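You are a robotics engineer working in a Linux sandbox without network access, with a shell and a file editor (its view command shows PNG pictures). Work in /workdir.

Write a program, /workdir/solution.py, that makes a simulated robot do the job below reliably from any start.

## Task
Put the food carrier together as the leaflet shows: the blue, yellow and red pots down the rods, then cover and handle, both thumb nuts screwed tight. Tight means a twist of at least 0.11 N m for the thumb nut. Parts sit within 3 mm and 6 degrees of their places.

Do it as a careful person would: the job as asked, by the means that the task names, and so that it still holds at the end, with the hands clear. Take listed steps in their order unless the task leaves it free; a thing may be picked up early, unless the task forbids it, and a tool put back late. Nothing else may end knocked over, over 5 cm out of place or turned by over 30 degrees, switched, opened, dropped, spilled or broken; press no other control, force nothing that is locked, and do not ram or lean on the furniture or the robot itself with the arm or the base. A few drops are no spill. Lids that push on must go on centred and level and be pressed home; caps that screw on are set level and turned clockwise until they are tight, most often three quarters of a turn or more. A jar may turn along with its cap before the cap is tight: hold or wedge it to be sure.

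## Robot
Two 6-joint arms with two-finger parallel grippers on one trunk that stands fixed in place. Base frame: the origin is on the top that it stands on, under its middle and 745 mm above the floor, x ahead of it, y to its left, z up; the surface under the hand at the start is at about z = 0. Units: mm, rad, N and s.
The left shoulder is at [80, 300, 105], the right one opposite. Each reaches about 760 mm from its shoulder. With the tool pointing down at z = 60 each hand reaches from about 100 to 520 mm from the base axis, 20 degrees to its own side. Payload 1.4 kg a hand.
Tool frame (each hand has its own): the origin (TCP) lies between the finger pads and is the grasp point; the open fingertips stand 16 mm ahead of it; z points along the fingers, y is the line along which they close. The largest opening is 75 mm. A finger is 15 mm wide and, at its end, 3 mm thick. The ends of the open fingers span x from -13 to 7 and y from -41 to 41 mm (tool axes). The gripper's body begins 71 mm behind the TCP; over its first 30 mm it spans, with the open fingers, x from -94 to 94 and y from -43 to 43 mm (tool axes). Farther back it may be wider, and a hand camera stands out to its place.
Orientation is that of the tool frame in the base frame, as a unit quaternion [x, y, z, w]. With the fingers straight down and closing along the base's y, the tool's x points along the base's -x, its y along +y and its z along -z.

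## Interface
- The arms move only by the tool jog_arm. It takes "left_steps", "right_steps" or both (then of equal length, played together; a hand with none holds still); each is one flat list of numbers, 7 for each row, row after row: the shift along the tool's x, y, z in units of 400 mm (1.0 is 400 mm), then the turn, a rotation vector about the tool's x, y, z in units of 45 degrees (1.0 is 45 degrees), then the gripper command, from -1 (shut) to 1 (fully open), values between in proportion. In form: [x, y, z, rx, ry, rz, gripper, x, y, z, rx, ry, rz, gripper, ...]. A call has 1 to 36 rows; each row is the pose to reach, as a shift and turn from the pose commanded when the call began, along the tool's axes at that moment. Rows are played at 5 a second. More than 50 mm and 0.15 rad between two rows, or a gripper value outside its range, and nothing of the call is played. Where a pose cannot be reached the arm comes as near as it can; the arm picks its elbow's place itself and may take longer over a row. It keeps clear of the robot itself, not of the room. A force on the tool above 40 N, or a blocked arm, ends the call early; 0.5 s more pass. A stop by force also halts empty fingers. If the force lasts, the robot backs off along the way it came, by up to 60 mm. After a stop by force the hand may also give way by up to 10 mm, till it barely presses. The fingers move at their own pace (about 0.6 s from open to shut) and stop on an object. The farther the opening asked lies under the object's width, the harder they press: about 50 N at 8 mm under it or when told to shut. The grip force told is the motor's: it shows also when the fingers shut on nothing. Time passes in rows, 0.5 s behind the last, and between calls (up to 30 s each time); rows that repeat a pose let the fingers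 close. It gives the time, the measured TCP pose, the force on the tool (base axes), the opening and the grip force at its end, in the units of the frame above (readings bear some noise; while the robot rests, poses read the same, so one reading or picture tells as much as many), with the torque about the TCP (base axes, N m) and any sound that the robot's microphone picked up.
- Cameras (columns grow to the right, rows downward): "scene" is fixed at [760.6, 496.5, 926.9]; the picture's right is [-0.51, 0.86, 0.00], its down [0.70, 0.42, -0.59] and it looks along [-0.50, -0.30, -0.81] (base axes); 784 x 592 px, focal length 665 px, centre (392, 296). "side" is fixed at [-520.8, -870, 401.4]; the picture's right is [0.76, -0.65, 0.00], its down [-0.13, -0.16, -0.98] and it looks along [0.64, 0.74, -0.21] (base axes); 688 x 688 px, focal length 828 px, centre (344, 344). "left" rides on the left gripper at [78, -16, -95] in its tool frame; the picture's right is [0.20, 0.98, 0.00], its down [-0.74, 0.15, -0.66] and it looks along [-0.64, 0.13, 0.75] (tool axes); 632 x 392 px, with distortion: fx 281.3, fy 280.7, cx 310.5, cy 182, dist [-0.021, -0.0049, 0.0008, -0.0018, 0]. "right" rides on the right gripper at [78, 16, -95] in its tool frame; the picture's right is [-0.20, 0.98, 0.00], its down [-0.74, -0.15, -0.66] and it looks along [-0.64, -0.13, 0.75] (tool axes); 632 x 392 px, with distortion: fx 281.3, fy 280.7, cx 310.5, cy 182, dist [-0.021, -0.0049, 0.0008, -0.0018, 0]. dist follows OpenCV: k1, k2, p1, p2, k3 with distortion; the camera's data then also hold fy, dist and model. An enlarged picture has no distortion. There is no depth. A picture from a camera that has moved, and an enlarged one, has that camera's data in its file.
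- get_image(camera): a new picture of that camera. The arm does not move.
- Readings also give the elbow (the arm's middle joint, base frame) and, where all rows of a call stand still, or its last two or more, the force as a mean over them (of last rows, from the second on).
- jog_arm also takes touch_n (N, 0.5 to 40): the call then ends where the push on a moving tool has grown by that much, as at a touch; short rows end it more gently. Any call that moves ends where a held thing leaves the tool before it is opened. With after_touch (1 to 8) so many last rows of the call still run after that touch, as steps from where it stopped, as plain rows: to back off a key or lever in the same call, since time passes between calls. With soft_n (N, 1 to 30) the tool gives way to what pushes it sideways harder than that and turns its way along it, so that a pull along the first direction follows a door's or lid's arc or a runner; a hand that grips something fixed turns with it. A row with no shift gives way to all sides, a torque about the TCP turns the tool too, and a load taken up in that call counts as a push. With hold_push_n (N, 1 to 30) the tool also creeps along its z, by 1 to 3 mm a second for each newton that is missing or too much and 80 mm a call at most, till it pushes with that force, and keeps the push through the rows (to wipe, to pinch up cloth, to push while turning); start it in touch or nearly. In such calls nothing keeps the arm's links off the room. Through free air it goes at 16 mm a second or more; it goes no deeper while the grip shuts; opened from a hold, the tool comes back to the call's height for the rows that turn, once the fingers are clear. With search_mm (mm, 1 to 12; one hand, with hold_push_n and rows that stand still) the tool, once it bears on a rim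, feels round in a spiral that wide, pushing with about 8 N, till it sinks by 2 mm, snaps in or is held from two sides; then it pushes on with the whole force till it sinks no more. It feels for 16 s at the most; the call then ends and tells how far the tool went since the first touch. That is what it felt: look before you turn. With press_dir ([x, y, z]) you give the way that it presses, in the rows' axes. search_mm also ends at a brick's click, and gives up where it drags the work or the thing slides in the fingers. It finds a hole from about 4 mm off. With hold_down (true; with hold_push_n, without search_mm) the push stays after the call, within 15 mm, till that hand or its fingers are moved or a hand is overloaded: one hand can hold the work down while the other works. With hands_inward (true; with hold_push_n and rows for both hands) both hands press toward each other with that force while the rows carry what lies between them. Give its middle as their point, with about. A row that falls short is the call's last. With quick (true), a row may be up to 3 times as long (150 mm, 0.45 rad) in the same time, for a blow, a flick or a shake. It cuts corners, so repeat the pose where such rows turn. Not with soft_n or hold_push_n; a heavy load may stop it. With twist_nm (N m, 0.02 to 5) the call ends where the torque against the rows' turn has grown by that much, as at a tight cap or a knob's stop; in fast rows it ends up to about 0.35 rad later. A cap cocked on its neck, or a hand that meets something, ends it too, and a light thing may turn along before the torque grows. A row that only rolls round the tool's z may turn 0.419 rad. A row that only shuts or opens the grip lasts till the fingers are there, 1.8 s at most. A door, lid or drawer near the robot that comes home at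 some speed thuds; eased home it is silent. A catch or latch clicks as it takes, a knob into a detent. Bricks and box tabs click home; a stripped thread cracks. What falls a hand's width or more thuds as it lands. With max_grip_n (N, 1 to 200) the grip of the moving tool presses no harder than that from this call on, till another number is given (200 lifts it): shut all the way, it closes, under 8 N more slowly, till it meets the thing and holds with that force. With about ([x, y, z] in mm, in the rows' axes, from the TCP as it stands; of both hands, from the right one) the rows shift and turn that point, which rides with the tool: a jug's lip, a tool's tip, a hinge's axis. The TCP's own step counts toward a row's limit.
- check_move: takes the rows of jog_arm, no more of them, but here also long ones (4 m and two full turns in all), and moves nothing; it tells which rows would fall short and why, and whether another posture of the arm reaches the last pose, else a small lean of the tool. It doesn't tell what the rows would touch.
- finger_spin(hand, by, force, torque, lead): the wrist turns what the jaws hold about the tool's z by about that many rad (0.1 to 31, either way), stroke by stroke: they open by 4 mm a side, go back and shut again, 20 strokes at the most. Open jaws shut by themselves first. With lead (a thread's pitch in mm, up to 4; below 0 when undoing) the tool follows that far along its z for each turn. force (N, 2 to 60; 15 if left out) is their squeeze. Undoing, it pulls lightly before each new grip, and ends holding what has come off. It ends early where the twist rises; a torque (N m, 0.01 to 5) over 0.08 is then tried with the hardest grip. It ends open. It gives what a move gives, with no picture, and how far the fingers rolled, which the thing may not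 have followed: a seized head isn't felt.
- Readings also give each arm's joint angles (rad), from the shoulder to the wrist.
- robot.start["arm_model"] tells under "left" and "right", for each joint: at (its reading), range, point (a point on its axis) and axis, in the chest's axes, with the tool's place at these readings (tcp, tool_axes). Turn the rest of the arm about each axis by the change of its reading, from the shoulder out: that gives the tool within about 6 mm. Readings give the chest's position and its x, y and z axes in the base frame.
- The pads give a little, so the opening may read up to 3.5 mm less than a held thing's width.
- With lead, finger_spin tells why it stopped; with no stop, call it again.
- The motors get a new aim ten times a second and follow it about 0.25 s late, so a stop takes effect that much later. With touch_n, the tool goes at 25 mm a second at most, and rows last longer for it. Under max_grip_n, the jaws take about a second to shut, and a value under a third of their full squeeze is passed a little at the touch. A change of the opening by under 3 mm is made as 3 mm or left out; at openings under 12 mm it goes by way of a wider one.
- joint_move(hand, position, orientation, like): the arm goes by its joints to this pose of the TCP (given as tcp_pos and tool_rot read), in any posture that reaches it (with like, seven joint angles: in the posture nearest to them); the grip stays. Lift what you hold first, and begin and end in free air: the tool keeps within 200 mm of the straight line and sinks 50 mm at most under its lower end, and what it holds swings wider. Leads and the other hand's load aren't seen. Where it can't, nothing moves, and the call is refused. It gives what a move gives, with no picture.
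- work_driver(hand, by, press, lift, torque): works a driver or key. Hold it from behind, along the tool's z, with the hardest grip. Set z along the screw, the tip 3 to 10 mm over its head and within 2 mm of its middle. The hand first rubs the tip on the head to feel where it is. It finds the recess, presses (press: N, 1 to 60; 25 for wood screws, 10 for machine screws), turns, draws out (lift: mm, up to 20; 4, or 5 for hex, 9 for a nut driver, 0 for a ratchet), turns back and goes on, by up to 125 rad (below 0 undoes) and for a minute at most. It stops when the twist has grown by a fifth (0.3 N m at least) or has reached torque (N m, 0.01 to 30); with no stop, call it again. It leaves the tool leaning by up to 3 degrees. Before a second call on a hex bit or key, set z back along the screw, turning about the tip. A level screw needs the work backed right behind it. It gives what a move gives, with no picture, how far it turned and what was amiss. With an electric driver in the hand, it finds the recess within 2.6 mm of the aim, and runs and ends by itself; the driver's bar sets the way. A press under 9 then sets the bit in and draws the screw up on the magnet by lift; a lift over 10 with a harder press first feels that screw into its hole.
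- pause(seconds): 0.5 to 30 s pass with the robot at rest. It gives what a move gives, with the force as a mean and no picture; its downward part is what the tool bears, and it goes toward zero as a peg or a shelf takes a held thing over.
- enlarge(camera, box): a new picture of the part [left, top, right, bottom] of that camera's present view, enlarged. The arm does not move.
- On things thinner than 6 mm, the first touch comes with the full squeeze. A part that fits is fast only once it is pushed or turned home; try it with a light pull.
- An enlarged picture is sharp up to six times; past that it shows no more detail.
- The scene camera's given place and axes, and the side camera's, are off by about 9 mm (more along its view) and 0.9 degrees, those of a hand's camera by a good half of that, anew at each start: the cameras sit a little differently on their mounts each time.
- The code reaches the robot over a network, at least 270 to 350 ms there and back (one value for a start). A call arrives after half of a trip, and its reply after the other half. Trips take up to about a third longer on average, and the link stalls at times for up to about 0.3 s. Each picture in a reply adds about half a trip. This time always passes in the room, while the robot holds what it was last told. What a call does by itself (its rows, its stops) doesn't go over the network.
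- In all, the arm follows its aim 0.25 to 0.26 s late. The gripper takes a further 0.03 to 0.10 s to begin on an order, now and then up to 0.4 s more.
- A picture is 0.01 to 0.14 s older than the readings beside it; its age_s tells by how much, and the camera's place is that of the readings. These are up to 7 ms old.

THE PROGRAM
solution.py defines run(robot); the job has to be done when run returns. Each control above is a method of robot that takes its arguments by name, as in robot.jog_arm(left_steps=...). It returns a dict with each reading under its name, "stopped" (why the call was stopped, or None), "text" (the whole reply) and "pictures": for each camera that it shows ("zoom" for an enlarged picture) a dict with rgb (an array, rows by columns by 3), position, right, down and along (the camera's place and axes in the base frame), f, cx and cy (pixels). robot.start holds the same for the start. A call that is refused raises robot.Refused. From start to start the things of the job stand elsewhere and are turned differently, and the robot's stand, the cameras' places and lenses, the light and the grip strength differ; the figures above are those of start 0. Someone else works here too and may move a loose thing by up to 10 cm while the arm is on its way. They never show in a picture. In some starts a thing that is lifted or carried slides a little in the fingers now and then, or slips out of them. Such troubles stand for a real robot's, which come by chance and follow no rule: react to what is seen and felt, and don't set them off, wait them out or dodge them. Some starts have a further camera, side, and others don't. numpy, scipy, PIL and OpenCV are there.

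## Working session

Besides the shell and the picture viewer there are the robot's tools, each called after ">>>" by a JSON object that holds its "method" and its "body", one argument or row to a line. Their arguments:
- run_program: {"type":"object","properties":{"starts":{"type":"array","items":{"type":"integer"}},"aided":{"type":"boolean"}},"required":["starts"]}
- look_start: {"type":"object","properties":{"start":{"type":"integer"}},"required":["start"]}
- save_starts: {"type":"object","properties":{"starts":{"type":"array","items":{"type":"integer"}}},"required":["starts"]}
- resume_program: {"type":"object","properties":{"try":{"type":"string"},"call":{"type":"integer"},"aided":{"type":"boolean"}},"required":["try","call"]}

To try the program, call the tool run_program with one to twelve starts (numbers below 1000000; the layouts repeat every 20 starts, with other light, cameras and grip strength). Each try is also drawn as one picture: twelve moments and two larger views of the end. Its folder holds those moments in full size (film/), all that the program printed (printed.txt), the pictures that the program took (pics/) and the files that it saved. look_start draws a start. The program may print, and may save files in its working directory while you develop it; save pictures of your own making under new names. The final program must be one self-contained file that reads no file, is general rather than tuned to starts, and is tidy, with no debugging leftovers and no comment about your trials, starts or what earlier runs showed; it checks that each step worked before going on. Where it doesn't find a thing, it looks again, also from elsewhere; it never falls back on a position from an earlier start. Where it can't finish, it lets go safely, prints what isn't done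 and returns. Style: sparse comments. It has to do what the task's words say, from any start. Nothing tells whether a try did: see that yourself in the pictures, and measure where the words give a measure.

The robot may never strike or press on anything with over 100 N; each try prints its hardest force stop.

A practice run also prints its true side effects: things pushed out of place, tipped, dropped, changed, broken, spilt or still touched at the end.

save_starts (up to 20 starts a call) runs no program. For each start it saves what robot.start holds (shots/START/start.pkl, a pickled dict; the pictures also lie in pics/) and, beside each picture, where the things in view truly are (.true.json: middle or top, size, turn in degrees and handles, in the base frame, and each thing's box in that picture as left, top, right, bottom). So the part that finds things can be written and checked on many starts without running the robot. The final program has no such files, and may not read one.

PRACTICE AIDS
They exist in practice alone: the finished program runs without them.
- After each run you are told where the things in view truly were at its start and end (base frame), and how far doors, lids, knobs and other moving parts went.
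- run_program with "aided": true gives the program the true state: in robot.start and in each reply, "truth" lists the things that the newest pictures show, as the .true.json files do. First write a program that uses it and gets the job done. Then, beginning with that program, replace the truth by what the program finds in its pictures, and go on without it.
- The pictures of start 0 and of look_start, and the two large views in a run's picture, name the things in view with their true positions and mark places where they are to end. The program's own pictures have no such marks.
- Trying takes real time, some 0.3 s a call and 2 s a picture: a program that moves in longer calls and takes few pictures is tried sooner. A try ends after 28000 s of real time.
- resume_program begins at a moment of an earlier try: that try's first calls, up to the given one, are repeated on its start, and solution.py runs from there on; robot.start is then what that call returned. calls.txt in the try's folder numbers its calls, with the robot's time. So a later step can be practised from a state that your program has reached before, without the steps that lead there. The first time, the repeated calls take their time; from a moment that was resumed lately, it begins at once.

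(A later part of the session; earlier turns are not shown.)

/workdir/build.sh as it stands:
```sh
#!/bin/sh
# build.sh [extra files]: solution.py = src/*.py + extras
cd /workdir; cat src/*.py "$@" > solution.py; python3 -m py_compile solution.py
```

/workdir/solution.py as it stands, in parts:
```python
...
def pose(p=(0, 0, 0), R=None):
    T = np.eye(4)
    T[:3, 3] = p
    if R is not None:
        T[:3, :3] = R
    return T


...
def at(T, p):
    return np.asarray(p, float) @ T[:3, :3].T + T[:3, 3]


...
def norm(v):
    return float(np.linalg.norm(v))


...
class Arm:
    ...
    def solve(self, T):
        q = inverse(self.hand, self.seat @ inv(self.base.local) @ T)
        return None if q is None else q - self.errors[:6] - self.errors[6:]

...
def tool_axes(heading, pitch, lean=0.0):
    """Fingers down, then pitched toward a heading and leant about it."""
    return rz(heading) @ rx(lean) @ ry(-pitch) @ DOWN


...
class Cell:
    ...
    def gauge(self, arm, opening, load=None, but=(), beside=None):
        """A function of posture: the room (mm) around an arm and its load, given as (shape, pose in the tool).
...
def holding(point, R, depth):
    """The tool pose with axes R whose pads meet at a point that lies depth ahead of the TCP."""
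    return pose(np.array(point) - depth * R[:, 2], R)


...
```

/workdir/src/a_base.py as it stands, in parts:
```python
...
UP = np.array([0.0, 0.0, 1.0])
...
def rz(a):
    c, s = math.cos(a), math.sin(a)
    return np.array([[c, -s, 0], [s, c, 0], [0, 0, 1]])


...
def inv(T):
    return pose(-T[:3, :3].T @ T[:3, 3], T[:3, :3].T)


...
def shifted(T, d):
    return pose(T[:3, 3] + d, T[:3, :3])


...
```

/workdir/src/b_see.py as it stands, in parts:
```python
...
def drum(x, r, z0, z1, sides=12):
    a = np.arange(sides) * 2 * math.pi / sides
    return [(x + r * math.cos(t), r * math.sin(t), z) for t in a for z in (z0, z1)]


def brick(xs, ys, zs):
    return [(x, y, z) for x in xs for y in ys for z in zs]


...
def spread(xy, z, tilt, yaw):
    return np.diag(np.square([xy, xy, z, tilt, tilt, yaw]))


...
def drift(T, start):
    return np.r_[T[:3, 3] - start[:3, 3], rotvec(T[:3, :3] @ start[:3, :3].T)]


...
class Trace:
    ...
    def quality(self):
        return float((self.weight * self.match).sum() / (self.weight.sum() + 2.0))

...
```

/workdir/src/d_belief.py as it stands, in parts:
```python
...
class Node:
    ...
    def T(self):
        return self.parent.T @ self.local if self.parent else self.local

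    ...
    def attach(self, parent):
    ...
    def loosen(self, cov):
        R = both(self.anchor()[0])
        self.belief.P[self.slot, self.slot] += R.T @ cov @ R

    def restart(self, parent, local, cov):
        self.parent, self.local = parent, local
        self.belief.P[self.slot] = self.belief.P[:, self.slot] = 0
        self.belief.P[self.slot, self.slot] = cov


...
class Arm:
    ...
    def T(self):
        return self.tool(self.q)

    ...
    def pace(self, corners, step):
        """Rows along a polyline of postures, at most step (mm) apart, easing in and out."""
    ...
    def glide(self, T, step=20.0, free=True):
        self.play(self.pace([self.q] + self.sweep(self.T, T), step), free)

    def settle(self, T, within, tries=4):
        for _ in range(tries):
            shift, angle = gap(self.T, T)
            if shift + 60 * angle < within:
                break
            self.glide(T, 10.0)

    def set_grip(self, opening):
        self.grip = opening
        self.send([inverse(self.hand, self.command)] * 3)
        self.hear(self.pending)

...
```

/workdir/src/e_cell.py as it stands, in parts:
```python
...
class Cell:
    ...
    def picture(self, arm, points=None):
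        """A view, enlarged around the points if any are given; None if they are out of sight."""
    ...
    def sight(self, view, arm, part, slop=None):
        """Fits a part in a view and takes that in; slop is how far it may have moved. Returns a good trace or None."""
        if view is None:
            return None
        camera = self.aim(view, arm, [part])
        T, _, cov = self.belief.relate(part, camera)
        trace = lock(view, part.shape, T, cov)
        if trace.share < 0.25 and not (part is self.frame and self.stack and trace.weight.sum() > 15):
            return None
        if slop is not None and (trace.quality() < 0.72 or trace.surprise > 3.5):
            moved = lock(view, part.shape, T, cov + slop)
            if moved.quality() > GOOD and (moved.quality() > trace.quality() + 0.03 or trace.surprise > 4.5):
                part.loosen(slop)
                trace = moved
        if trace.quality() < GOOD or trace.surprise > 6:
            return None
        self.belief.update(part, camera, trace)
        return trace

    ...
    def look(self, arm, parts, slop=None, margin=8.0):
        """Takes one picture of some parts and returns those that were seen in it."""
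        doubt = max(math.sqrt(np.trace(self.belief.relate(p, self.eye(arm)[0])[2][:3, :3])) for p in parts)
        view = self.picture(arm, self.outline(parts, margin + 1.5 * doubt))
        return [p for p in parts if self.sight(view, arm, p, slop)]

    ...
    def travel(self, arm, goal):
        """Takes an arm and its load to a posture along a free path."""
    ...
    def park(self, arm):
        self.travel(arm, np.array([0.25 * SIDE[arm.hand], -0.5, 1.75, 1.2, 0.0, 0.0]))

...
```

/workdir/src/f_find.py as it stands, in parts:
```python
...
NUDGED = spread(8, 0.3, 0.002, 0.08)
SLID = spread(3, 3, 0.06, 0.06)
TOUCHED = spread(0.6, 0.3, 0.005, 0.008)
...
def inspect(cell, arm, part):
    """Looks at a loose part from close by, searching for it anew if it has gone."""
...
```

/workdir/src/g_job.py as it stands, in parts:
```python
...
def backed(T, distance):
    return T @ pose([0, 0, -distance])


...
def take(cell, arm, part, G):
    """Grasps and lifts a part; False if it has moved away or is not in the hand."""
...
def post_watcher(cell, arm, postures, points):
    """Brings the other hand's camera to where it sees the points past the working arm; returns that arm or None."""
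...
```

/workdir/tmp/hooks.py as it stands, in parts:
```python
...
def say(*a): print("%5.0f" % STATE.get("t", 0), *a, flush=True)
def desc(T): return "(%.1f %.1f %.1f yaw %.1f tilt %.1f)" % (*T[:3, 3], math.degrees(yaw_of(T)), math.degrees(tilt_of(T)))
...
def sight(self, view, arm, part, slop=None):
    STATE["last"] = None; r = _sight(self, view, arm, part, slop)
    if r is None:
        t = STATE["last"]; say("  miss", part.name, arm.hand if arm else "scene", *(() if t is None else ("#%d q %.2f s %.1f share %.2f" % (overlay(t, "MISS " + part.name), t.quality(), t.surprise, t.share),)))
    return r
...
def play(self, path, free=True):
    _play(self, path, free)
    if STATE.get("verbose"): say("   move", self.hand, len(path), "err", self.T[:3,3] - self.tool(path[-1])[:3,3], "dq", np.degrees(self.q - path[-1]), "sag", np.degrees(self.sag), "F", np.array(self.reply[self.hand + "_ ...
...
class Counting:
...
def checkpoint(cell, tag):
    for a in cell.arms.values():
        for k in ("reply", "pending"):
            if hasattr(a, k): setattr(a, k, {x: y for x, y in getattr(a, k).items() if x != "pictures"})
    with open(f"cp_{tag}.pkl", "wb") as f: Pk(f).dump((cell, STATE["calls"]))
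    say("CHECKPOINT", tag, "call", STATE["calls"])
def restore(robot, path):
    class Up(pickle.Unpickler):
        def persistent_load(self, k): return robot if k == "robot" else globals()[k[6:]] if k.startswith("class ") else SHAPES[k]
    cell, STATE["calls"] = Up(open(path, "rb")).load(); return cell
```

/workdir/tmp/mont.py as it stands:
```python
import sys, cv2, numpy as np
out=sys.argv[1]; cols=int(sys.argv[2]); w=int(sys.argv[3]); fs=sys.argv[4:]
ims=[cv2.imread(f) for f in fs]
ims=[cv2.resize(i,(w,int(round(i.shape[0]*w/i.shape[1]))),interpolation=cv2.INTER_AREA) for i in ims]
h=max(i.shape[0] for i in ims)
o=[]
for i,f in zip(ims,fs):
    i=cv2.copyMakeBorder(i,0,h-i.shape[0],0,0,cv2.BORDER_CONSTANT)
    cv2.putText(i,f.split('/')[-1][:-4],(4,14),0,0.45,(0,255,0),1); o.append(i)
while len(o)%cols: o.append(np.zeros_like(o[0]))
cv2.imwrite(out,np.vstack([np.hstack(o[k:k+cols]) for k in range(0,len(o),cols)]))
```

View /workdir/tmp/a.png

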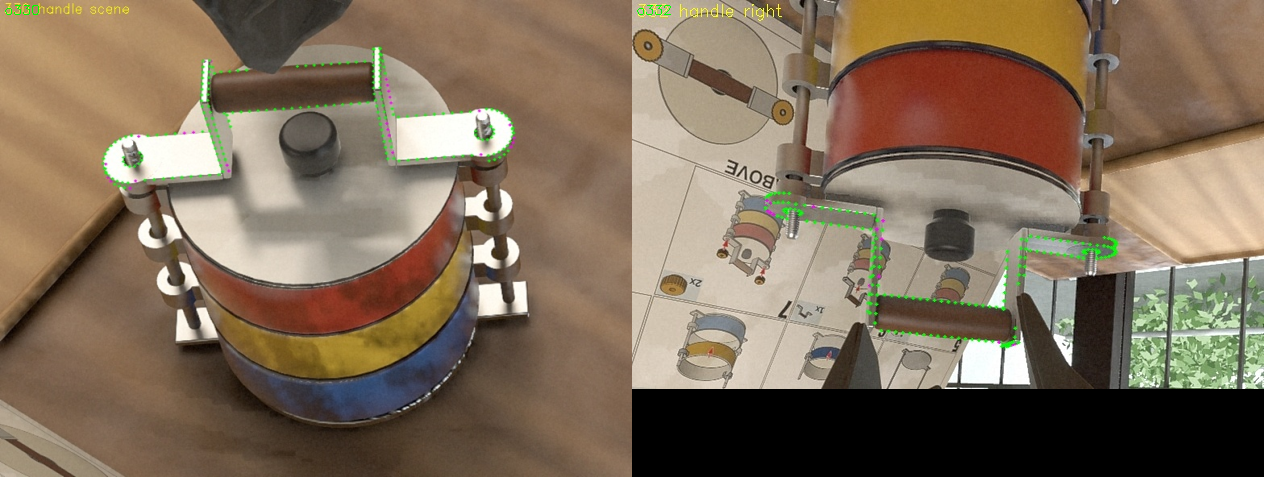

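```bash
cd /workdir
sed -n '/GRASP cover/,/misfit 7/p' runs/013_start0/printed.txt | grep -E "move|misfit" | cut -c1-175
cat > tmp/nutplan.py <<'EOF'
import sys; sys.path.insert(0,'/workdir')
exec(open('solution.py').read())
class R: pass
cell = restore(R(), 'runs/013_start0/cp_handle.pkl')
def nut_grasp(heading, pitch):
    return holding([0, 0, 11], tool_axes(heading, pitch), 16 - (9 - 8 * math.sin(pitch)) / math.cos(pitch))
cell.far_edge = 505
for end in (1,-1):
  for arm in cell.arms.values():
    p = at(cell.frame.T, [end*72,0,0]); ahead = math.atan2(*(p - arm.seat[:3, 3])[1::-1])
    room = cell.gauge(arm, 34, beside=[])
    print(end, arm.hand, p, "dist %.0f" % norm((p-arm.seat[:3,3])[:2]))
    for pitch in range(10,51,5):
        s=""
        for h in range(-120,121,5):
            qs=[arm.solve(pose(p+[0,0,z])@nut_grasp(ahead+math.radians(h), math.radians(pitch))) for z in (141,152)]
            if min(map(slack,qs))<0.04 or qs[0][2]>2.35: s+="."
            else:
                r=min(map(room,qs)); s+= "x" if r<0 else str(min(9,int(r)))
        print("  ",pitch,s)
EOF
python3 tmp/nutplan.py
```

```text
  304    move right 20 err [ 0.44  0.24 -0.35] dq [-0.07  0.22 -0.15  0.02 -0.11  0.04] sag [-0.22  0.01 -0.01  0.01 -0.17 -0.3 ] F [-0.8  0.4  0.1] 45.9
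  307    move right 7 err [-0.67 -0.12  0.03] dq [-0.26 -0.01 -0.1   0.15 -0.42 -0.43] sag [-0.09  0.01  0.04 -0.06  0.04 -0.08] F [0.5 0.8 0.6] 45.9
  310    move right 6 err [-0.44  0.29  0.61] dq [ 0.12 -0.04 -0.11  0.24  0.03 -0.16] sag [-0.15  0.03  0.1  -0.19  0.03 -0.  ] F [0.5 1.2 0.8] 45.9
  312    move right 2 err [ 0.04 -0.19 -0.53] dq [-0.02  0.16 -0.01 -0.03  0.04  0.04] sag [-0.15 -0.05  0.1  -0.17  0.03 -0.02] F [3.1 1.1 0.9] 45.9
  316    move right 6 err [-0.92 -0.31 -2.92] dq [ 0.    0.17  0.54 -0.5  -0.    0.  ] sag [-0.15 -0.13 -0.17  0.08  0.03 -0.02] F [ 1.9  0.  -0.3] 22.8
  324    move right 30 err [ 0.24 -1.44  3.48] dq [-0.08  0.27 -1.32  1.1   0.15 -0.09] sag [-0.11 -0.27  0.48 -0.47 -0.05  0.03] F [-2.5 -3.  -2.5] 22.8
  329    move left 17 err [-1.3   1.98 -0.89] dq [-0.21 -0.49  0.42  0.17 -0.44 -0.24] sag [-0.12  0.25 -0.09 -0.11 -0.04 -0.06] F [-0.2  0.4 -1. ] 16.5
  334    move right 11 err [ 0.04 -1.03 -9.54] dq [-0.05  0.58  0.85 -0.15  0.04 -0.21] sag [-0.11 -0.56  0.06 -0.39 -0.05  0.13] F [ 0.2 -2.3 -3.2] 22.8
  334 misfit 12 1.0721228621145285 [3.26 4.09]
  338    move right 4 err [-0.03 -0.47 -4.99] dq [-0.01  0.37  0.33 -0.    0.04 -0.05] sag [-0.11 -0.75 -0.11 -0.39 -0.05  0.13] F [-1.8 -1.7 -3.3] 22.8
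  338 misfit 7 0.5077766775181586 [3.63 3.93]
1 left [346.58 132.92   0.19] dist 332
   10 ...........xxxxxxx152xxxxxxxxxxxxxxxxx...........
   15 ..........xxxxxxx02530xxxxxxxxxxxxxxxxx..........
   20 .........xxxxxx013566421xxxxxxxx01111xxx.........
   25 .........10111235665555432110111222220xx.........
   30 .........333445666555555554333222222220x.........
   35 .........344566655555555555433222222221x.........
   40 .........3345665555555555544322222222210.........
   45 .........334565555555555554332222222221x.........
   50 ..........34555555555555554332222222222..........
1 right [346.58 132.92   0.19] dist 519
   10 .................................................
   15 .................................................
   20 .................................................
   25 .................................................
   30 ......................xxxxx......................
   35 .................22220xxxxxxxxxx.................
   40 ...............2222210xxxxxxxxxxxxx..............
   45 ..............22222220xxxxxxxxxxxxxx.............
   50 .............222222221xxxxxxxxxxxxxxx............
-1 left [433.03  17.76   0.15] dist 468
   10 .................................................
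   15 .................................................
   20 .................................................
   25 ................23445555542xxxxxx................
   30 ..............xxx133345541xxxxxxxxx..............
   35 ............xxxxxx1222541xxxxxxxxxxxx............
   40 ............xxxxxxxxxx22xxxxxxxxxxxxx............
   45 ...........xxxxxxxxxxxx0xxxxxxxxxxxxxx...........
   50 ...........xxxxxxxxxxxxxxxxxxxxxxxxxxx...........
-1 right [433.03  17.76   0.15] dist 490
   10 .................................................
   15 .................................................
   20 .................................................
   25 ...................xxxxx012221...................
   30 ...............xxxxxxxx02222222223...............
   35 .............xxxxxxxxxx1222222222334.............
   40 ............xxxxxxxxxx012222222223345............
   45 ...........xxxxxxxxxxxx122222222223455...........
   50 ...........xxxxxxxxxxx0222222222223445...........
```

```bash
cd /workdir && cat > tmp/exp.py <<'EOF'
def nut_grasp(heading, pitch):
    return holding([0, 0, 11], tool_axes(heading, pitch), 16 - (9 - 8 * math.sin(pitch)) / math.cos(pitch))
def show(arm, tag):
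    r = arm.reply; say("  ", tag, "F", np.array(r[arm.hand + "_wrist_force"]), "M", np.array(r[arm.hand + "_torque"]), "gap", arm.opening, r[arm.hand + "_grasp_force"])
def run(robot):
    STATE["verbose"] = True
    robot = Counting(robot)
    cell = restore(robot, "/workdir/runs/013_start0/cp_handle.pkl")
    arm = cell.arms["left"]; nut = max(cell.nuts, key=lambda n: n.T[1, 3]); pitch = math.radians(32)
    inspect(cell, arm, nut)
    nut.local = pose(nut.T[:3, 3])
    ahead = math.atan2(*(nut.T[:3, 3] - arm.seat[:3, 3])[1::-1])
    G = nut_grasp(ahead, pitch)
    say(take(cell, arm, nut, G), drift(inv(nut.local), G))
    rod = lambda: at(cell.frame.T, [72, 0, 0])
    out = math.atan2(*(rod() - arm.seat[:3, 3])[1::-1])
    h0 = out + math.radians(60)
    def place(z, h): return pose(at(cell.frame.T, [72, 0, z]), rz(h - ahead)) @ inv(nut.local)
    cell.travel(arm, arm.solve(place(153 + 30, h0)))
    postures = [arm.solve(place(z, h)) for z in (141, 183) for h in (h0, h0 - 1, h0 - 2.2)] + [arm.solve(place(158, h0))]
    pts = np.array(drum(72, 14, 147, 170, 8) + drum(72, 3.5, 145, 154, 6))
    watcher = post_watcher(cell, arm, postures, at(cell.frame.T, pts))
    def see():
        box = at(cell.frame.T, brick((-90, 90), (-40, 40), (125, 195)))
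        for eye in (arm, None, watcher):
            v = cell.picture(eye, box)
            for p in (cell.handle, cell.cover, cell.frame, nut): cell.sight(v, eye, p, SLID if p is nut else NUDGED)
        v = cell.picture(watcher, at(cell.frame.T, brick((50, 94), (-22, 22), (135, 180))))
        cell.sight(v, watcher, nut, SLID)
        say("NUT", desc(inv(cell.frame.T) @ nut.T), "frame", desc(cell.frame.T))
    see()
    for height in (16, 10, 6, 3, 3, 3, 3, 3):
        arm.glide(place(153 + height, h0), 6.0); see()
        p = (inv(cell.frame.T) @ nut.T)[:3, 3] - [72, 0, 153]
        if np.hypot(*p[:2]) < 0.5 and p[2] < 5: break
    for z in (151, 148):
        arm.glide(place(z, h0), 3.0, free=False); show(arm, "down")
        nut.loosen(TOUCHED); cell.frame.loosen(TOUCHED); see()
    STATE["x"] = (h0, ahead, watcher.hand)
    cell.extra = (h0, ahead)
    checkpoint(cell, "nutset")
EOF
./build.sh tmp/hooks.py tmp/exp.py
```

```text
(no output)
```

>>> {"method": "resume_program", "body": {
  "try": "013_start0",
  "call": 264
}}

```text
start 0: the program crashed; ended at 464 s after 12 calls; force stops 0; side effects: tiffin nut0 is still touched; picture: runs/014_start0/film.png
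truly, at the start (base frame, mm): carrier frame middle [389.0, 76.0, 76.0], turned 127.0 degrees; blue enamel pot middle [320.0, -133.0, 27.0], turned 0.0 degrees; yellow enamel pot middle [308.0, 550.0, 27.0], turned 0.0 degrees; red enamel pot middle [307.0, 400.0, 27.0], turned 0.0 degrees; enamel cover middle [320.0, -283.0, 20.0], turned 0.0 degrees; carrying handle middle [442.0, 475.0, 32.0], turned -90.0 degrees; thumb nut middle [452.0, -148.0, 13.0], turned -90.0 degrees; thumb nut middle [452.0, -228.0, 13.0], turned -90.0 degrees; cover tray middle [355.0, -208.0, 6.0], turned -90.0 degrees; pot tray middle [342.0, 475.0, 6.0], turned -90.0 degrees; food carrier leaflet middle [605.0, 127.0, 133.0], turned -90.0 degrees; linen tray middle [505.0, -203.0, -157.0], turned -90.0 degrees; brown carton front bottom flap middle [86.0, 237.0, -161.0], turned to 0.0 degrees (shut 90.0, open 0.0)
truly, at the end (base frame, mm): carrier frame middle [389.0, 76.0, 76.0], turned 127.0 degrees; blue enamel pot middle [389.0, 75.0, 28.0], turned -53.0 degrees; yellow enamel pot middle [389.0, 75.0, 68.0], turned -53.0 degrees; red enamel pot middle [390.0, 76.0, 108.0], turned -53.0 degrees; enamel cover middle [389.0, 77.0, 138.0], turned 127.0 degrees; carrying handle middle [389.0, 76.0, 164.0], turned 127.0 degrees; thumb nut middle [453.0, -147.0, 13.0], turned -89.0 degrees; thumb nut middle [452.0, -228.0, 13.0], turned -90.0 degrees; cover tray middle [355.0, -208.0, 6.0], turned -90.0 degrees; linen tray middle [505.0, -203.0, -157.0], turned -90.0 degrees; food carrier leaflet middle [605.0, 127.0, 133.0], turned -90.0 degrees
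truly, parts that move: brown carton front bottom flap turns from 90 (shut) to 0 (open) degrees: 0 at the start, 0 to 0 on the way, 0 at the end; balcony door left sash slides from 0 (shut) to 600 (open) mm: 0 at the start, 0 to 0 on the way, 0 at the end
  447    move left 12 err [-0.16 -1.14  7.41] dq [-0.07 -1.08  0.58 -0.67  0.03  0.02] sag [-0.12  0.13  0.13 -0.13  0.01 -0.15] F [-3.   4.2 -1.7] 28.1
  447   see second thumb nut left #0 q 0.79 s 1.5 sh 1.00 d [-0.01  1.02  2.84] 0.9 (451.9 -148.4 6.9 yaw -10.6 tilt 0.0)
  452    move left 5 err [-2.68 -0.76  3.33] dq [-0.23 -0.63  0.45 -0.02  0.06 -0.14] sag [-0.01  0.45 -0.09 -0.13 -0.02 -0.09] F [-1.1  2.2  0.1] 45.9
  452   see second thumb nut left #1 q 0.80 s 1.7 sh 1.00 d [-0.75 -0.26  1.04] 2.3 (451.9 -148.3 7.1 yaw 2.4 tilt 0.0)
  455    move left 6 err [ 0.6  -0.18  1.44] dq [ 0.11 -0.01 -0.25  0.09  0.23 -0.17] sag [-0.07  0.46  0.03 -0.18 -0.14  0.  ] F [-8.2  8.8 -2.3] 45.9
  455   see second thumb nut left #2 q 0.81 s 1.1 sh 1.00 d [-0.51  0.59  0.49] 1.3 (452.0 -148.0 7.4 yaw 1.1 tilt 0.0)
  458    move left 5 err [-0.51 -0.41 -0.48] dq [-0.09  0.02  0.05 -0.05 -0.13 -0.18] sag [-0.07  0.44  0.   -0.15 -0.07  0.09] F [ 3.3 -4.8  3.4] 45.9
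  458   see second thumb nut left #3 q 0.81 s 1.5 sh 1.00 d [-0.18  0.49  0.91] 0.2 (452.1 -147.8 7.7 yaw 0.9 tilt 0.0)
  460    move left 2 err [-1.54 -0.74 -1.93] dq [-0.14 -0.44  1.3  -0.91  0.06  0.01] sag [ 0.    0.66 -0.64 -0.15 -0.1   0.09] F [-3.1  2.6 -0.7] 45.9
  462    move left 3 err [ 0.48 -0.14  0.79] dq [ 0.04 -0.6   1.12 -0.91  0.07  0.05] sag [-0.02  0.96 -1.2   0.3  -0.1   0.09] F [ 4.7 -6.5  0.3] 45.9
Traceback (most recent call last):
  File "solution.py", line 1469, in run
    say(take(cell, arm, nut, G), drift(inv(nut.local), G))
        ~~~~^^^^^^^^^^^^^^^^^^^
  File "solution.py", line 1255, in take
    arm.glide(shifted(arm.T, 25 * UP), 10.0)
    ~~~~~~~~~^^^^^^^^^^^^^^^^^^^^^^^^^^^^^^^
  File "solution.py", line 845, in glide
    self.play(self.pace([self.q] + self.sweep(self.T, T), step), free)
                                   ~~~~~~~~~~^^^^^^^^^^^
  File "solution.py", line 841, in sweep
    raise Trouble(f"the {self.hand} arm cannot reach")
<run_path>.Trouble: the left arm cannot reach
```

```bash
cd /workdir && python3 - <<'EOF'
p='tmp/exp.py'; s=open(p).read()
s=s.replace('''    inspect(cell, arm, nut)
    nut.local''','''    right = cell.arms["right"]
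    inspect(cell, right, nut); nut.local = pose(nut.T[:3, 3])
    G = nut_grasp(math.atan2(*(nut.T[:3, 3] - right.seat[:3, 3])[1::-1]), math.radians(15))
    say(take(cell, right, nut, G), drift(inv(nut.local), G))
    spot = pose([240, -10, 0], rz(0.6))
    cell.travel(right, right.solve(shifted(spot, 40*UP) @ inv(nut.local)))
    right.glide(shifted(spot, -1*UP) @ inv(nut.local), 8.0, free=False)
    T = nut.T; right.load = None; right.set_grip(46); right.glide(backed(right.T, 50))
    nut.restart(None, pose([*T[:2, 3], 0]), spread(4, 1, 0.002, 0.001))
    cell.park(right)
    inspect(cell, arm, nut)
    nut.local''')
open(p,'w').write(s)
EOF
./build.sh tmp/hooks.py tmp/exp.py
```

```text
(no output)
```

>>> {"method": "resume_program", "body": {
  "try": "013_start0",
  "call": 264
}}

```text
start 0: the program ran to its end; ended at 550 s after 75 calls; force stops 0; side effects: tiffin nut0 is still touched; picture: runs/015_start0/film.png
truly, at the start (base frame, mm): carrier frame middle [389.0, 76.0, 76.0], turned 127.0 degrees; blue enamel pot middle [320.0, -133.0, 27.0], turned 0.0 degrees; yellow enamel pot middle [308.0, 550.0, 27.0], turned 0.0 degrees; red enamel pot middle [307.0, 400.0, 27.0], turned 0.0 degrees; enamel cover middle [320.0, -283.0, 20.0], turned 0.0 degrees; carrying handle middle [442.0, 475.0, 32.0], turned -90.0 degrees; thumb nut middle [452.0, -148.0, 13.0], turned -90.0 degrees; thumb nut middle [452.0, -228.0, 13.0], turned -90.0 degrees; cover tray middle [355.0, -208.0, 6.0], turned -90.0 degrees; pot tray middle [342.0, 475.0, 6.0], turned -90.0 degrees; food carrier leaflet middle [605.0, 127.0, 133.0], turned -90.0 degrees; linen tray middle [505.0, -203.0, -157.0], turned -90.0 degrees; brown carton front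 bottom flap middle [86.0, 237.0, -161.0], turned to 0.0 degrees (shut 90.0, open 0.0)
truly, at the end (base frame, mm): carrier frame middle [389.0, 76.0, 76.0], turned 127.0 degrees; blue enamel pot middle [389.0, 75.0, 28.0], turned -53.0 degrees; yellow enamel pot middle [389.0, 75.0, 68.0], turned -53.0 degrees; red enamel pot middle [390.0, 76.0, 108.0], turned -53.0 degrees; enamel cover middle [389.0, 77.0, 138.0], turned 127.0 degrees; carrying handle middle [389.0, 76.0, 164.0], turned 127.0 degrees; thumb nut middle [345.0, 134.0, 155.0], turned 37.0 degrees; thumb nut middle [452.0, -228.0, 13.0], turned -90.0 degrees; food carrier leaflet middle [605.0, 127.0, 133.0], turned -90.0 degrees; cover tray middle [355.0, -208.0, 6.0], turned -90.0 degrees; pot tray middle [342.0, 475.0, 6.0], turned -90.0 degrees; brown carton front bottom flap middle [86.0, 237.0, -161.0], turned to 0.0 degrees (shut 90.0, open 0.0)
truly, parts that move: brown carton front bottom flap turns from 90 (shut) to 0 (open) degrees: 0 at the start, 0 to 0 on the way, 0 at the end
.76 s 2.2 sh 0.95 d [-0.12 -0.52  0.51] 0.2 (389.8 73.6 137.5 yaw -53.3 tilt 0.2)
  543   see cover right #110 q 0.80 s 0.8 sh 0.59 d [ 0.3   0.36 -0.13] 0.1 (390.4 74.8 123.6 yaw 126.9 tilt 0.3)
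  543   see frame right #111 q 0.73 s 1.7 sh 0.24 d [ 0.6   0.87 -1.12] 0.3 (390.3 74.1 0.1 yaw 126.9 tilt 0.2)
  543   see second thumb nut right #112 q 0.75 s 1.0 sh 0.37 d [-0.13 -0.3   0.31] 0.1 (346.8 131.8 151.4 yaw 89.6 tilt 0.0)
  543   see second thumb nut right #113 q 0.74 s 0.6 sh 0.37 d [-0.12 -0.36  0.21] 0.1 (346.8 131.8 151.5 yaw 89.6 tilt 0.1)
  543 NUT (71.9 -0.3 151.6 yaw -37.3 tilt 0.3) frame (390.3 74.1 0.1 yaw 126.9 tilt 0.2)
  548    move left 5 err [-0.34  0.06 -0.35] dq [-0.01  0.04  0.01  0.08  0.04 -0.  ] sag [-0.17 -0.17 -0.29 -0.01 -0.18 -0.23] F [ 0.   0.6 -3.3] 24.8
  548    down F [ 0.   0.6 -3.3] M [-0.07 -0.06 -0.02] gap 24.8 49.9
  548   see handle left #114 q 0.76 s 1.5 sh 0.84 d [0.31 0.3  0.52] 0.3 (390.2 74.0 137.8 yaw -53.5 tilt 0.3)
  548   see cover left #115 q 0.78 s 1.3 sh 0.49 d [ 0.36 -0.03 -0.11] 0.3 (390.9 75.1 123.8 yaw 126.8 tilt 0.3)
  548   see frame left #116 q 0.68 s 1.0 sh 0.17 d [ 0.09 -0.04 -0.24] 0.2 (390.8 74.1 0.3 yaw 126.8 tilt 0.3)
  548   see second thumb nut left #117 q 0.79 s 0.5 sh 0.68 d [ 0.05 -0.1  -0.11] 0.2 (346.4 131.7 147.4 yaw 89.6 tilt 0.2)
  548   see handle scene #118 q 0.74 s 2.1 sh 0.81 d [0.93 1.61 3.14] 0.3 (389.8 74.0 137.9 yaw -53.3 tilt 0.3)
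  548   see cover scene #119 q 0.82 s 0.6 sh 0.50 d [-0.58 -0.6  -1.26] 0.1 (390.4 75.1 123.9 yaw 126.9 tilt 0.3)
  548   see frame scene #120 q 0.74 s 0.6 sh 0.26 d [-0.2  -0.01 -0.24] 0.1 (390.3 74.3 0.4 yaw 126.9 tilt 0.3)
  548   see second thumb nut scene #121 q 0.77 s 0.7 sh 0.62 d [-0.15  0.02 -0.33] 0.2 (346.3 131.9 147.3 yaw 89.6 tilt 0.1)
  548   see handle right #122 q 0.76 s 2.2 sh 0.95 d [-0.35 -0.73 -0.04] 0.2 (389.8 73.9 137.7 yaw -53.2 tilt 0.2)
  548   see cover right #123 q 0.80 s 0.8 sh 0.60 d [ 0.17  0.28 -0.28] 0.1 (390.3 75.0 123.7 yaw 126.9 tilt 0.3)
  548   see frame right #124 q 0.74 s 1.5 sh 0.16 d [4.94 2.89 0.39] 5.1 (395.4 77.4 0.2 yaw 121.9 tilt 0.3)
  548   see second thumb nut right #125 q 0.76 s 0.4 sh 0.37 d [-0.18 -0.26  0.14] 0.1 (346.2 131.8 147.2 yaw 89.6 tilt 0.2)
  548   see second thumb nut right #126 q 0.73 s 0.4 sh 0.37 d [-0.16 -0.38  0.15] 0.1 (346.2 131.8 147.2 yaw 89.6 tilt 0.3)
  548 NUT (71.6 12.6 147.3 yaw -32.3 tilt 0.5) frame (395.4 77.4 0.2 yaw 121.9 tilt 0.3)
  548 CHECKPOINT nutset call 339
```

```bash
cd /workdir && grep -E "NUT|down|move|True|False" runs/015_start0/printed.txt | cut -c1-200 | tail -24; rm -f tmp/a.png; r=runs/015_start0; python3 tmp/mont.py tmp/a.png 2 632 $r/o117.jpg $r/o121.jpg $r/o122.jpg $r/o126.jpg
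```

```text
  495    move left 5 err [ 0.   -0.36  0.38] dq [ 0.01 -0.15  0.17 -0.28  0.04 -0.18] sag [-0.08  0.13 -0.1  -0.31 -0.24 -0.  ] F [-2.9  3.6 -1.1] 45.9
  500    move left 6 err [-0.56  0.6  -3.21] dq [-0.04  0.45  0.14 -0.11 -0.02 -0.03] sag [-0.08 -0.09 -0.17 -0.25 -0.24 -0.  ] F [ 1.2 -1.5 -1.3] 24.8
  500 True [ 0.49 -0.62  0.77 -0.01 -0.    0.  ]
  506    move left 21 err [-0.97  0.11  0.31] dq [-0.2  -0.5   0.58 -0.41 -0.21  0.12] sag [ 0.02  0.16 -0.46 -0.05 -0.14 -0.06] F [-1.9  1.8 -3.6] 24.8
  511    move right 20 err [ 1.25 -2.56 -0.91] dq [-0.34 -0.18  0.25  0.09  0.25  0.01] sag [-0.09  0.13 -0.26  0.08 -0.29  0.01] F [-0.8 -0.4 -1.5] 45.5
  511 NUT (71.9 -0.8 182.9 yaw -37.4 tilt 0.8) frame (390.3 74.3 0.1 yaw 126.9 tilt 0.3)
  516    move left 7 err [ 1.6   0.13 -0.56] dq [ 0.14  0.36 -0.27  0.04 -0.11 -0.14] sag [-0.06 -0.02 -0.33 -0.07 -0.08  0.01] F [ 1.6 -1.8  2. ] 24.8
  516 NUT (71.0 -1.3 167.9 yaw -36.9 tilt 0.6) frame (390.3 74.3 0.1 yaw 126.9 tilt 0.2)
  521    move left 5 err [ 0.83 -0.35 -1.01] dq [ 0.11  0.32 -0.17 -0.01  0.15  0.15] sag [-0.11 -0.18 -0.24 -0.07 -0.15 -0.07] F [ 2.6 -1.3  1.2] 24.8
  521 NUT (71.1 -0.7 161.8 yaw -37.2 tilt 0.7) frame (390.3 74.2 0.2 yaw 126.9 tilt 0.2)
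  525    move left 4 err [0.48 0.97 0.18] dq [ 0.12  0.02 -0.04  0.06 -0.13  0.06] sag [-0.17 -0.19 -0.22 -0.1  -0.09 -0.07] F [ 2.5 -1.7  0.9] 24.8
  525 NUT (72.2 -0.5 159.0 yaw -37.3 tilt 0.3) frame (390.4 74.2 0.2 yaw 126.9 tilt 0.2)
  530    move left 2 err [-0.42 -0.23 -0.3 ] dq [-0.05  0.02  0.02  0.05  0.06 -0.05] sag [-0.17 -0.2  -0.23 -0.12 -0.12 -0.07] F [ 2.4 -1.7  1.1] 24.8
  530 NUT (71.8 0.5 155.7 yaw -37.4 tilt 0.4) frame (390.4 74.2 0.2 yaw 126.9 tilt 0.2)
  534    move left 2 err [-0.18 -0.51 -0.2 ] dq [-0.03  0.15 -0.16  0.15  0.12 -0.06] sag [-0.17 -0.27 -0.15 -0.2  -0.18 -0.07] F [ 2.1 -1.8  0. ] 24.8
  534 NUT (71.5 0.2 155.9 yaw -37.4 tilt 0.4) frame (390.5 74.1 0.3 yaw 127.0 tilt 0.3)
  538    move left 2 err [ 0.03 -0.2  -0.09] dq [ 0.01 -0.21  0.28 -0.38  0.09  0.32] sag [-0.17 -0.17 -0.29 -0.01 -0.18 -0.23] F [ 1.6 -2.3  0.4] 24.8
  538 NUT (71.5 -0.0 156.1 yaw -37.6 tilt 0.2) frame (390.4 74.1 0.2 yaw 127.0 tilt 0.3)
  543    move left 5 err [0.21 0.23 0.67] dq [ 0.02  0.13 -0.29  0.27 -0.08 -0.03] sag [-0.17 -0.17 -0.29 -0.01 -0.18 -0.23] F [ 1.7 -1.3  0.7] 24.8
  543    down F [ 1.7 -1.3  0.7] M [0.06 0.08 0.04] gap 24.8 50.1
  543 NUT (71.9 -0.3 151.6 yaw -37.3 tilt 0.3) frame (390.3 74.1 0.1 yaw 126.9 tilt 0.2)
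  548    move left 5 err [-0.34  0.06 -0.35] dq [-0.01  0.04  0.01  0.08  0.04 -0.  ] sag [-0.17 -0.17 -0.29 -0.01 -0.18 -0.23] F [ 0.   0.6 -3.3] 24.8
  548    down F [ 0.   0.6 -3.3] M [-0.07 -0.06 -0.02] gap 24.8 49.9
  548 NUT (71.6 12.6 147.3 yaw -32.3 tilt 0.5) frame (395.4 77.4 0.2 yaw 121.9 tilt 0.3)
```

View /workdir/tmp/a.png

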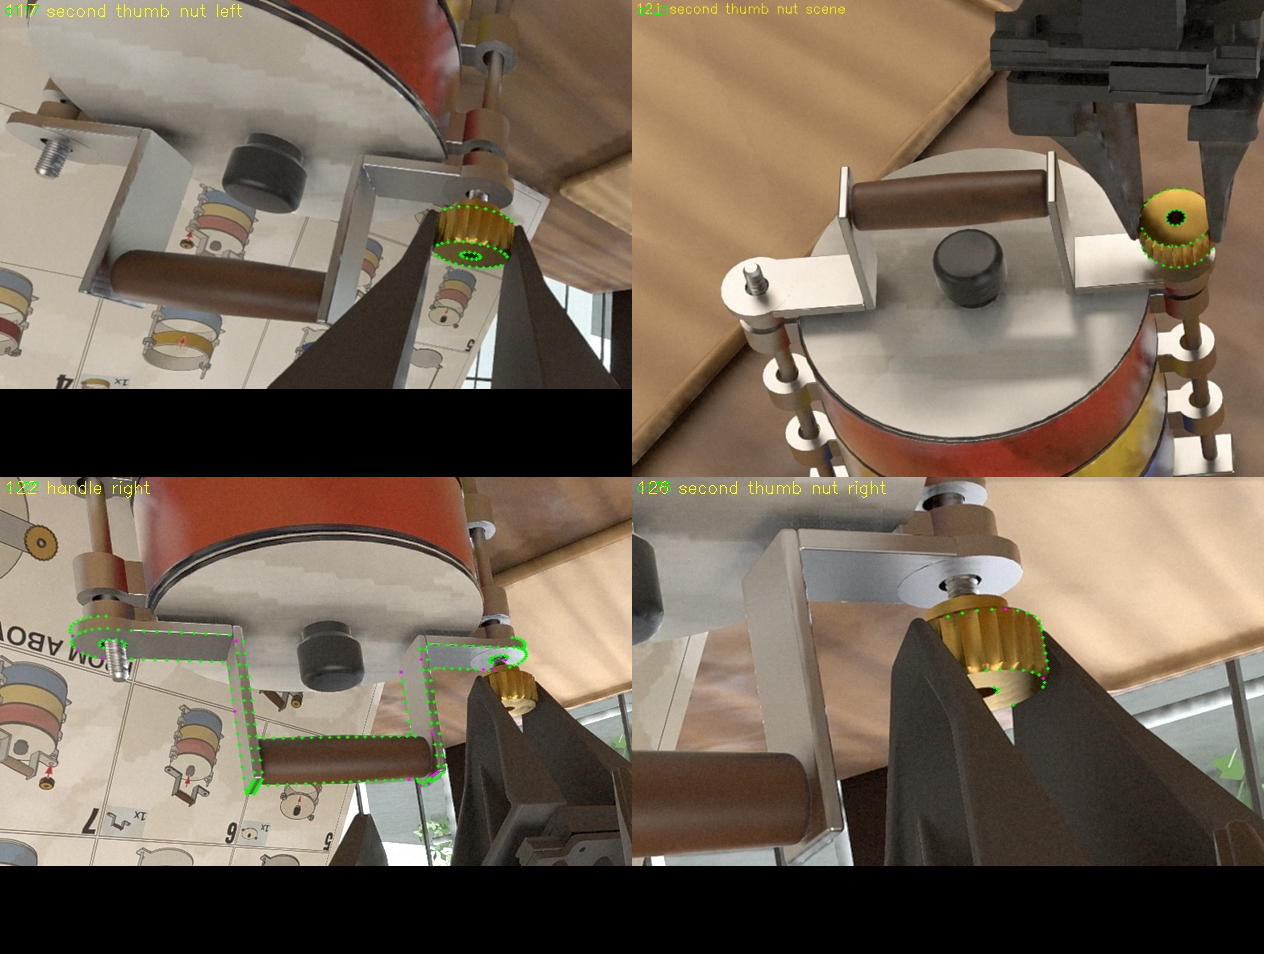

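```bash
cd /workdir && python3 - <<'EOF'
p='src/e_cell.py'; s=open(p).read()
s=s.replace("""        if slop is not None and (trace.quality() < 0.72 or trace.surprise > 3.5):""","""        covered = part is self.frame and self.stack
        if slop is not None and not covered and (trace.quality() < 0.72 or trace.surprise > 3.5):""")
s=s.replace("""                part.loosen(slop)
""","""                (self.frame if part in self.stack else part).loosen(slop)
""")
open(p,'w').write(s)
EOF
cat > tmp/exp.py <<'EOF'
def nut_grasp(heading, pitch):
    return holding([0, 0, 11], tool_axes(heading, pitch), 16 - (9 - 8 * math.sin(pitch)) / math.cos(pitch))
def show(arm, tag):
    r = arm.reply; say("  ", tag, "F", np.array(r[arm.hand + "_wrist_force"]), "M", np.array(r[arm.hand + "_torque"]), "gap", arm.opening, r[arm.hand + "_grasp_force"])
def run(robot):
    STATE["verbose"] = True
    robot = Counting(robot)
    cell = restore(robot, "/workdir/runs/015_start0/cp_nutset.pkl")
    arm = cell.arms["left"]; watcher = cell.arms["right"]; nut = arm.load; pitch = math.radians(32); h0, ahead = cell.extra
    cell.frame.loosen(NUDGED); cell.look(watcher, [cell.handle], NUDGED)
    def see(eyes=(arm, watcher)):
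        box = at(cell.frame.T, brick((-90, 90), (-40, 40), (125, 195)))
        for eye in eyes:
            v = cell.picture(eye, box)
            for p in (cell.handle, cell.cover, cell.frame, nut): cell.sight(v, eye, p, SLID if p is nut else NUDGED)
        say("NUT", desc(inv(cell.frame.T) @ nut.T), "frame", desc(cell.frame.T))
    def place(z, h): return pose(at(cell.frame.T, [72, 0, z]), rz(h - ahead)) @ inv(nut.local)
    see()
    for z in (145, 143, 141):
        arm.glide(place(z, h0), 3.0, free=False); show(arm, "down %d" % z)
        nut.loosen(TOUCHED); cell.frame.loosen(TOUCHED); see()
    G = nut_grasp(ahead, pitch)
    for k in range(8):
        z = (inv(cell.frame.T) @ nut.T)[2, 3]
        hs = np.linspace(h0, h0 - 2.1, 15)[1:]
        path = [arm.solve(place(z - 1.5, h)) for h in hs]
        arm.play(path, free=False); show(arm, "turned")
        nut.loosen(TOUCHED); cell.frame.loosen(TOUCHED); see()
        arm.load = None; nut.attach(cell.frame); arm.set_grip(35); nut.loosen(TOUCHED); cell.frame.loosen(TOUCHED); see()
        z = (inv(cell.frame.T) @ nut.T)[2, 3]
        path = [arm.solve(pose(at(cell.frame.T, [72, 0, z])) @ nut_grasp(h, pitch)) for h in np.linspace(h0 - 2.1, h0, 12)[1:]]
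        arm.play(path); see((arm,))
        arm.settle(pose(at(cell.frame.T, [72, 0, z])) @ nut_grasp(h0, pitch), 1.5)
        arm.set_grip(21); show(arm, "gripped")
        nut.local = inv(cell.frame.T) @ pose(nut.T[:3, 3], rz(h0 - ahead)); nut.attach(arm); arm.load = nut; nut.loosen(TOUCHED); see((arm,))
        checkpoint(cell, "stroke%d" % k)
EOF
./build.sh tmp/hooks.py tmp/exp.py
```

```text
(no output)
```

>>> {"method": "resume_program", "body": {
  "try": "015_start0",
  "call": 339
}}

```text
start 0: the program crashed; ended at 565 s after 13 calls; force stops 0; side effects: tiffin nut0 is still touched; picture: runs/016_start0/film.png
truly, at the start (base frame, mm): carrier frame middle [389.0, 76.0, 76.0], turned 127.0 degrees; blue enamel pot middle [320.0, -133.0, 27.0], turned 0.0 degrees; yellow enamel pot middle [308.0, 550.0, 27.0], turned 0.0 degrees; red enamel pot middle [307.0, 400.0, 27.0], turned 0.0 degrees; enamel cover middle [320.0, -283.0, 20.0], turned 0.0 degrees; carrying handle middle [442.0, 475.0, 32.0], turned -90.0 degrees; thumb nut middle [452.0, -148.0, 13.0], turned -90.0 degrees; thumb nut middle [452.0, -228.0, 13.0], turned -90.0 degrees; cover tray middle [355.0, -208.0, 6.0], turned -90.0 degrees; pot tray middle [342.0, 475.0, 6.0], turned -90.0 degrees; food carrier leaflet middle [605.0, 127.0, 133.0], turned -90.0 degrees; linen tray middle [505.0, -203.0, -157.0], turned -90.0 degrees; brown carton front bottom flap middle [86.0, 237.0, -161.0], turned to 0.0 degrees (shut 90.0, open 0.0)
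truly, at the end (base frame, mm): carrier frame middle [389.0, 76.0, 77.0], turned 127.0 degrees; blue enamel pot middle [389.0, 75.0, 28.0], turned -53.0 degrees; yellow enamel pot middle [389.0, 75.0, 68.0], turned -53.0 degrees; red enamel pot middle [389.0, 76.0, 108.0], turned -53.0 degrees; enamel cover middle [389.0, 77.0, 138.0], turned 127.0 degrees; carrying handle middle [388.0, 77.0, 164.0], turned 127.0 degrees; thumb nut middle [345.0, 134.0, 154.0], turned 33.0 degrees; thumb nut middle [452.0, -228.0, 13.0], turned -90.0 degrees; food carrier leaflet middle [605.0, 127.0, 133.0], turned -90.0 degrees; cover tray middle [355.0, -208.0, 6.0], turned -90.0 degrees; pot tray middle [342.0, 475.0, 6.0], turned -90.0 degrees; brown carton front bottom flap middle [86.0, 237.0, -161.0], turned to 0.0 degrees (shut 90.0, open 0.0)
truly, parts that move: brown carton front bottom flap turns from 90 (shut) to 0 (open) degrees: 0 at the start, 0 to 0 on the way, 0 at the end
0 tilt 0.3)
  563    move left 6 err [-0.75  0.44  6.76] dq [-0.1  -0.67 -0.68  0.59 -0.12  0.35] sag [-0.17 -0.17 -0.29 -0.01 -0.18 -0.23] F [ 0.8 -2.5  3.8] 24.8
  563    down 141 F [ 0.8 -2.5  3.8] M [ 0.24  0.32 -0.03] gap 24.8 50.4
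  563   see handle left #25 q 0.76 s 2.9 sh 0.81 d [0.14 2.32 0.44] 0.6 (389.9 76.3 137.1 yaw -53.7 tilt 0.7)
  563   see cover left #26 q 0.77 s 1.0 sh 0.49 d [ 0.99 -1.71 -0.09] 1.2 (391.4 75.5 123.1 yaw 127.6 tilt 0.5)
  563   see frame left #27 q 0.69 s 1.8 sh 0.16 d [-0.66  0.28  0.11] 0.2 (390.7 74.2 -0.2 yaw 127.5 tilt 0.4)
  563   see second thumb nut left #28 q 0.78 s 1.0 sh 0.68 d [ 0.23  0.07 -0.02] 0.5 (345.9 132.1 146.9 yaw 89.3 tilt 0.4)
  563   see handle right #29 q 0.76 s 0.8 sh 0.94 d [-1.9   1.02  0.1 ] 0.7 (388.5 75.6 137.3 yaw -53.2 tilt 0.4)
  563   see cover right #30 q 0.78 s 0.6 sh 0.62 d [ 0.87 -1.2  -0.26] 0.1 (389.8 75.3 123.2 yaw 126.9 tilt 0.3)
  563   see frame right #31 q 0.73 s 1.2 sh 0.22 d [-0.06 -0.23  0.31] 0.3 (389.7 74.2 -0.4 yaw 126.8 tilt 0.4)
  563   see second thumb nut right #32 q 0.75 s 1.1 sh 0.35 d [-0.6  -0.38  0.1 ] 0.1 (345.4 132.0 146.9 yaw 89.2 tilt 0.4)
  563 NUT (71.9 0.9 147.8 yaw -37.6 tilt 0.0) frame (389.8 74.2 -0.4 yaw 126.8 tilt 0.4)
Traceback (most recent call last):
  File "solution.py", line 1483, in run
    arm.play(path, free=False); show(arm, "turned")
    ~~~~~~~~^^^^^^^^^^^^^^^^^^
  File "solution.py", line 1417, in play
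    _play(self, path, free)
    ~~~~~^^^^^^^^^^^^^^^^^^
  File "solution.py", line 815, in play
    if not self.send(commands + [commands[-1], commands[-1] - 0.7 * FRICTION * sense]):
           ~~~~~~~~~^^^^^^^^^^^^^^^^^^^^^^^^^^^^^^^^^^^^^^^^^^^^^^^^^^^^^^^^^^^^^^^^^^
  File "solution.py", line 798, in send
    reply = self.robot.jog_arm(**{self.hand + "_steps": [float(x) for x in rows]}, **options)
  File "solution.py", line 1436, in call
    STATE["calls"] += 1; r = f(**k); STATE["t"] = r.get("time_s", STATE.get("t", 0)); STATE["reply"] = r
                             ~^^^^^
Refused: row 1 steps farther than a row can; nothing moved
```

```bash
cd /workdir && grep -E "NUT|down|move" runs/016_start0/printed.txt | cut -c1-200; python3 - <<'EOF'
p='tmp/exp.py'; s=open(p).read()
s=s.replace("arm.play(path, free=False); show","arm.play(arm.pace([arm.q] + path, 30.0), free=False); show").replace("arm.play(path); see","arm.play(arm.pace([arm.q] + path, 35.0)); see").replace("for z in (145, 143, 141):","for z in (145,):")
open(p,'w').write(s)
EOF
./build.sh tmp/hooks.py tmp/exp.py
```

```text
    0 NUT (72.3 -0.6 151.5 yaw -35.6 tilt 0.3) frame (388.7 72.9 -0.0 yaw 125.3 tilt 0.3)
  554    move left 5 err [-1.16  0.32  2.43] dq [-0.09 -0.13 -0.43  0.61  0.01  0.05] sag [-0.17 -0.17 -0.29 -0.01 -0.18 -0.23] F [ 1.  -0.8  2.6] 24.8
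  554    down 145 F [ 1.  -0.8  2.6] M [-0.17 -0.04 -0.03] gap 24.8 50.2
  554 NUT (72.5 0.7 147.3 yaw -36.1 tilt 0.4) frame (388.6 72.8 -0.1 yaw 125.4 tilt 0.2)
  558    move left 5 err [-1.05  0.32  4.15] dq [ 0.01 -0.18 -0.77  0.84  0.18  0.19] sag [-0.17 -0.17 -0.29 -0.01 -0.18 -0.23] F [-2.6 -0.8  0.3] 24.8
  558    down 143 F [-2.6 -0.8  0.3] M [0.29 0.25 0.05] gap 24.8 50.1
  558 NUT (71.8 1.0 147.9 yaw -37.6 tilt 0.4) frame (389.8 74.1 -0.5 yaw 127.0 tilt 0.3)
  563    move left 6 err [-0.75  0.44  6.76] dq [-0.1  -0.67 -0.68  0.59 -0.12  0.35] sag [-0.17 -0.17 -0.29 -0.01 -0.18 -0.23] F [ 0.8 -2.5  3.8] 24.8
  563    down 141 F [ 0.8 -2.5  3.8] M [ 0.24  0.32 -0.03] gap 24.8 50.4
  563 NUT (71.9 0.9 147.8 yaw -37.6 tilt 0.0) frame (389.8 74.2 -0.4 yaw 126.8 tilt 0.4)
Refused: row 1 steps farther than a row can; nothing moved
```

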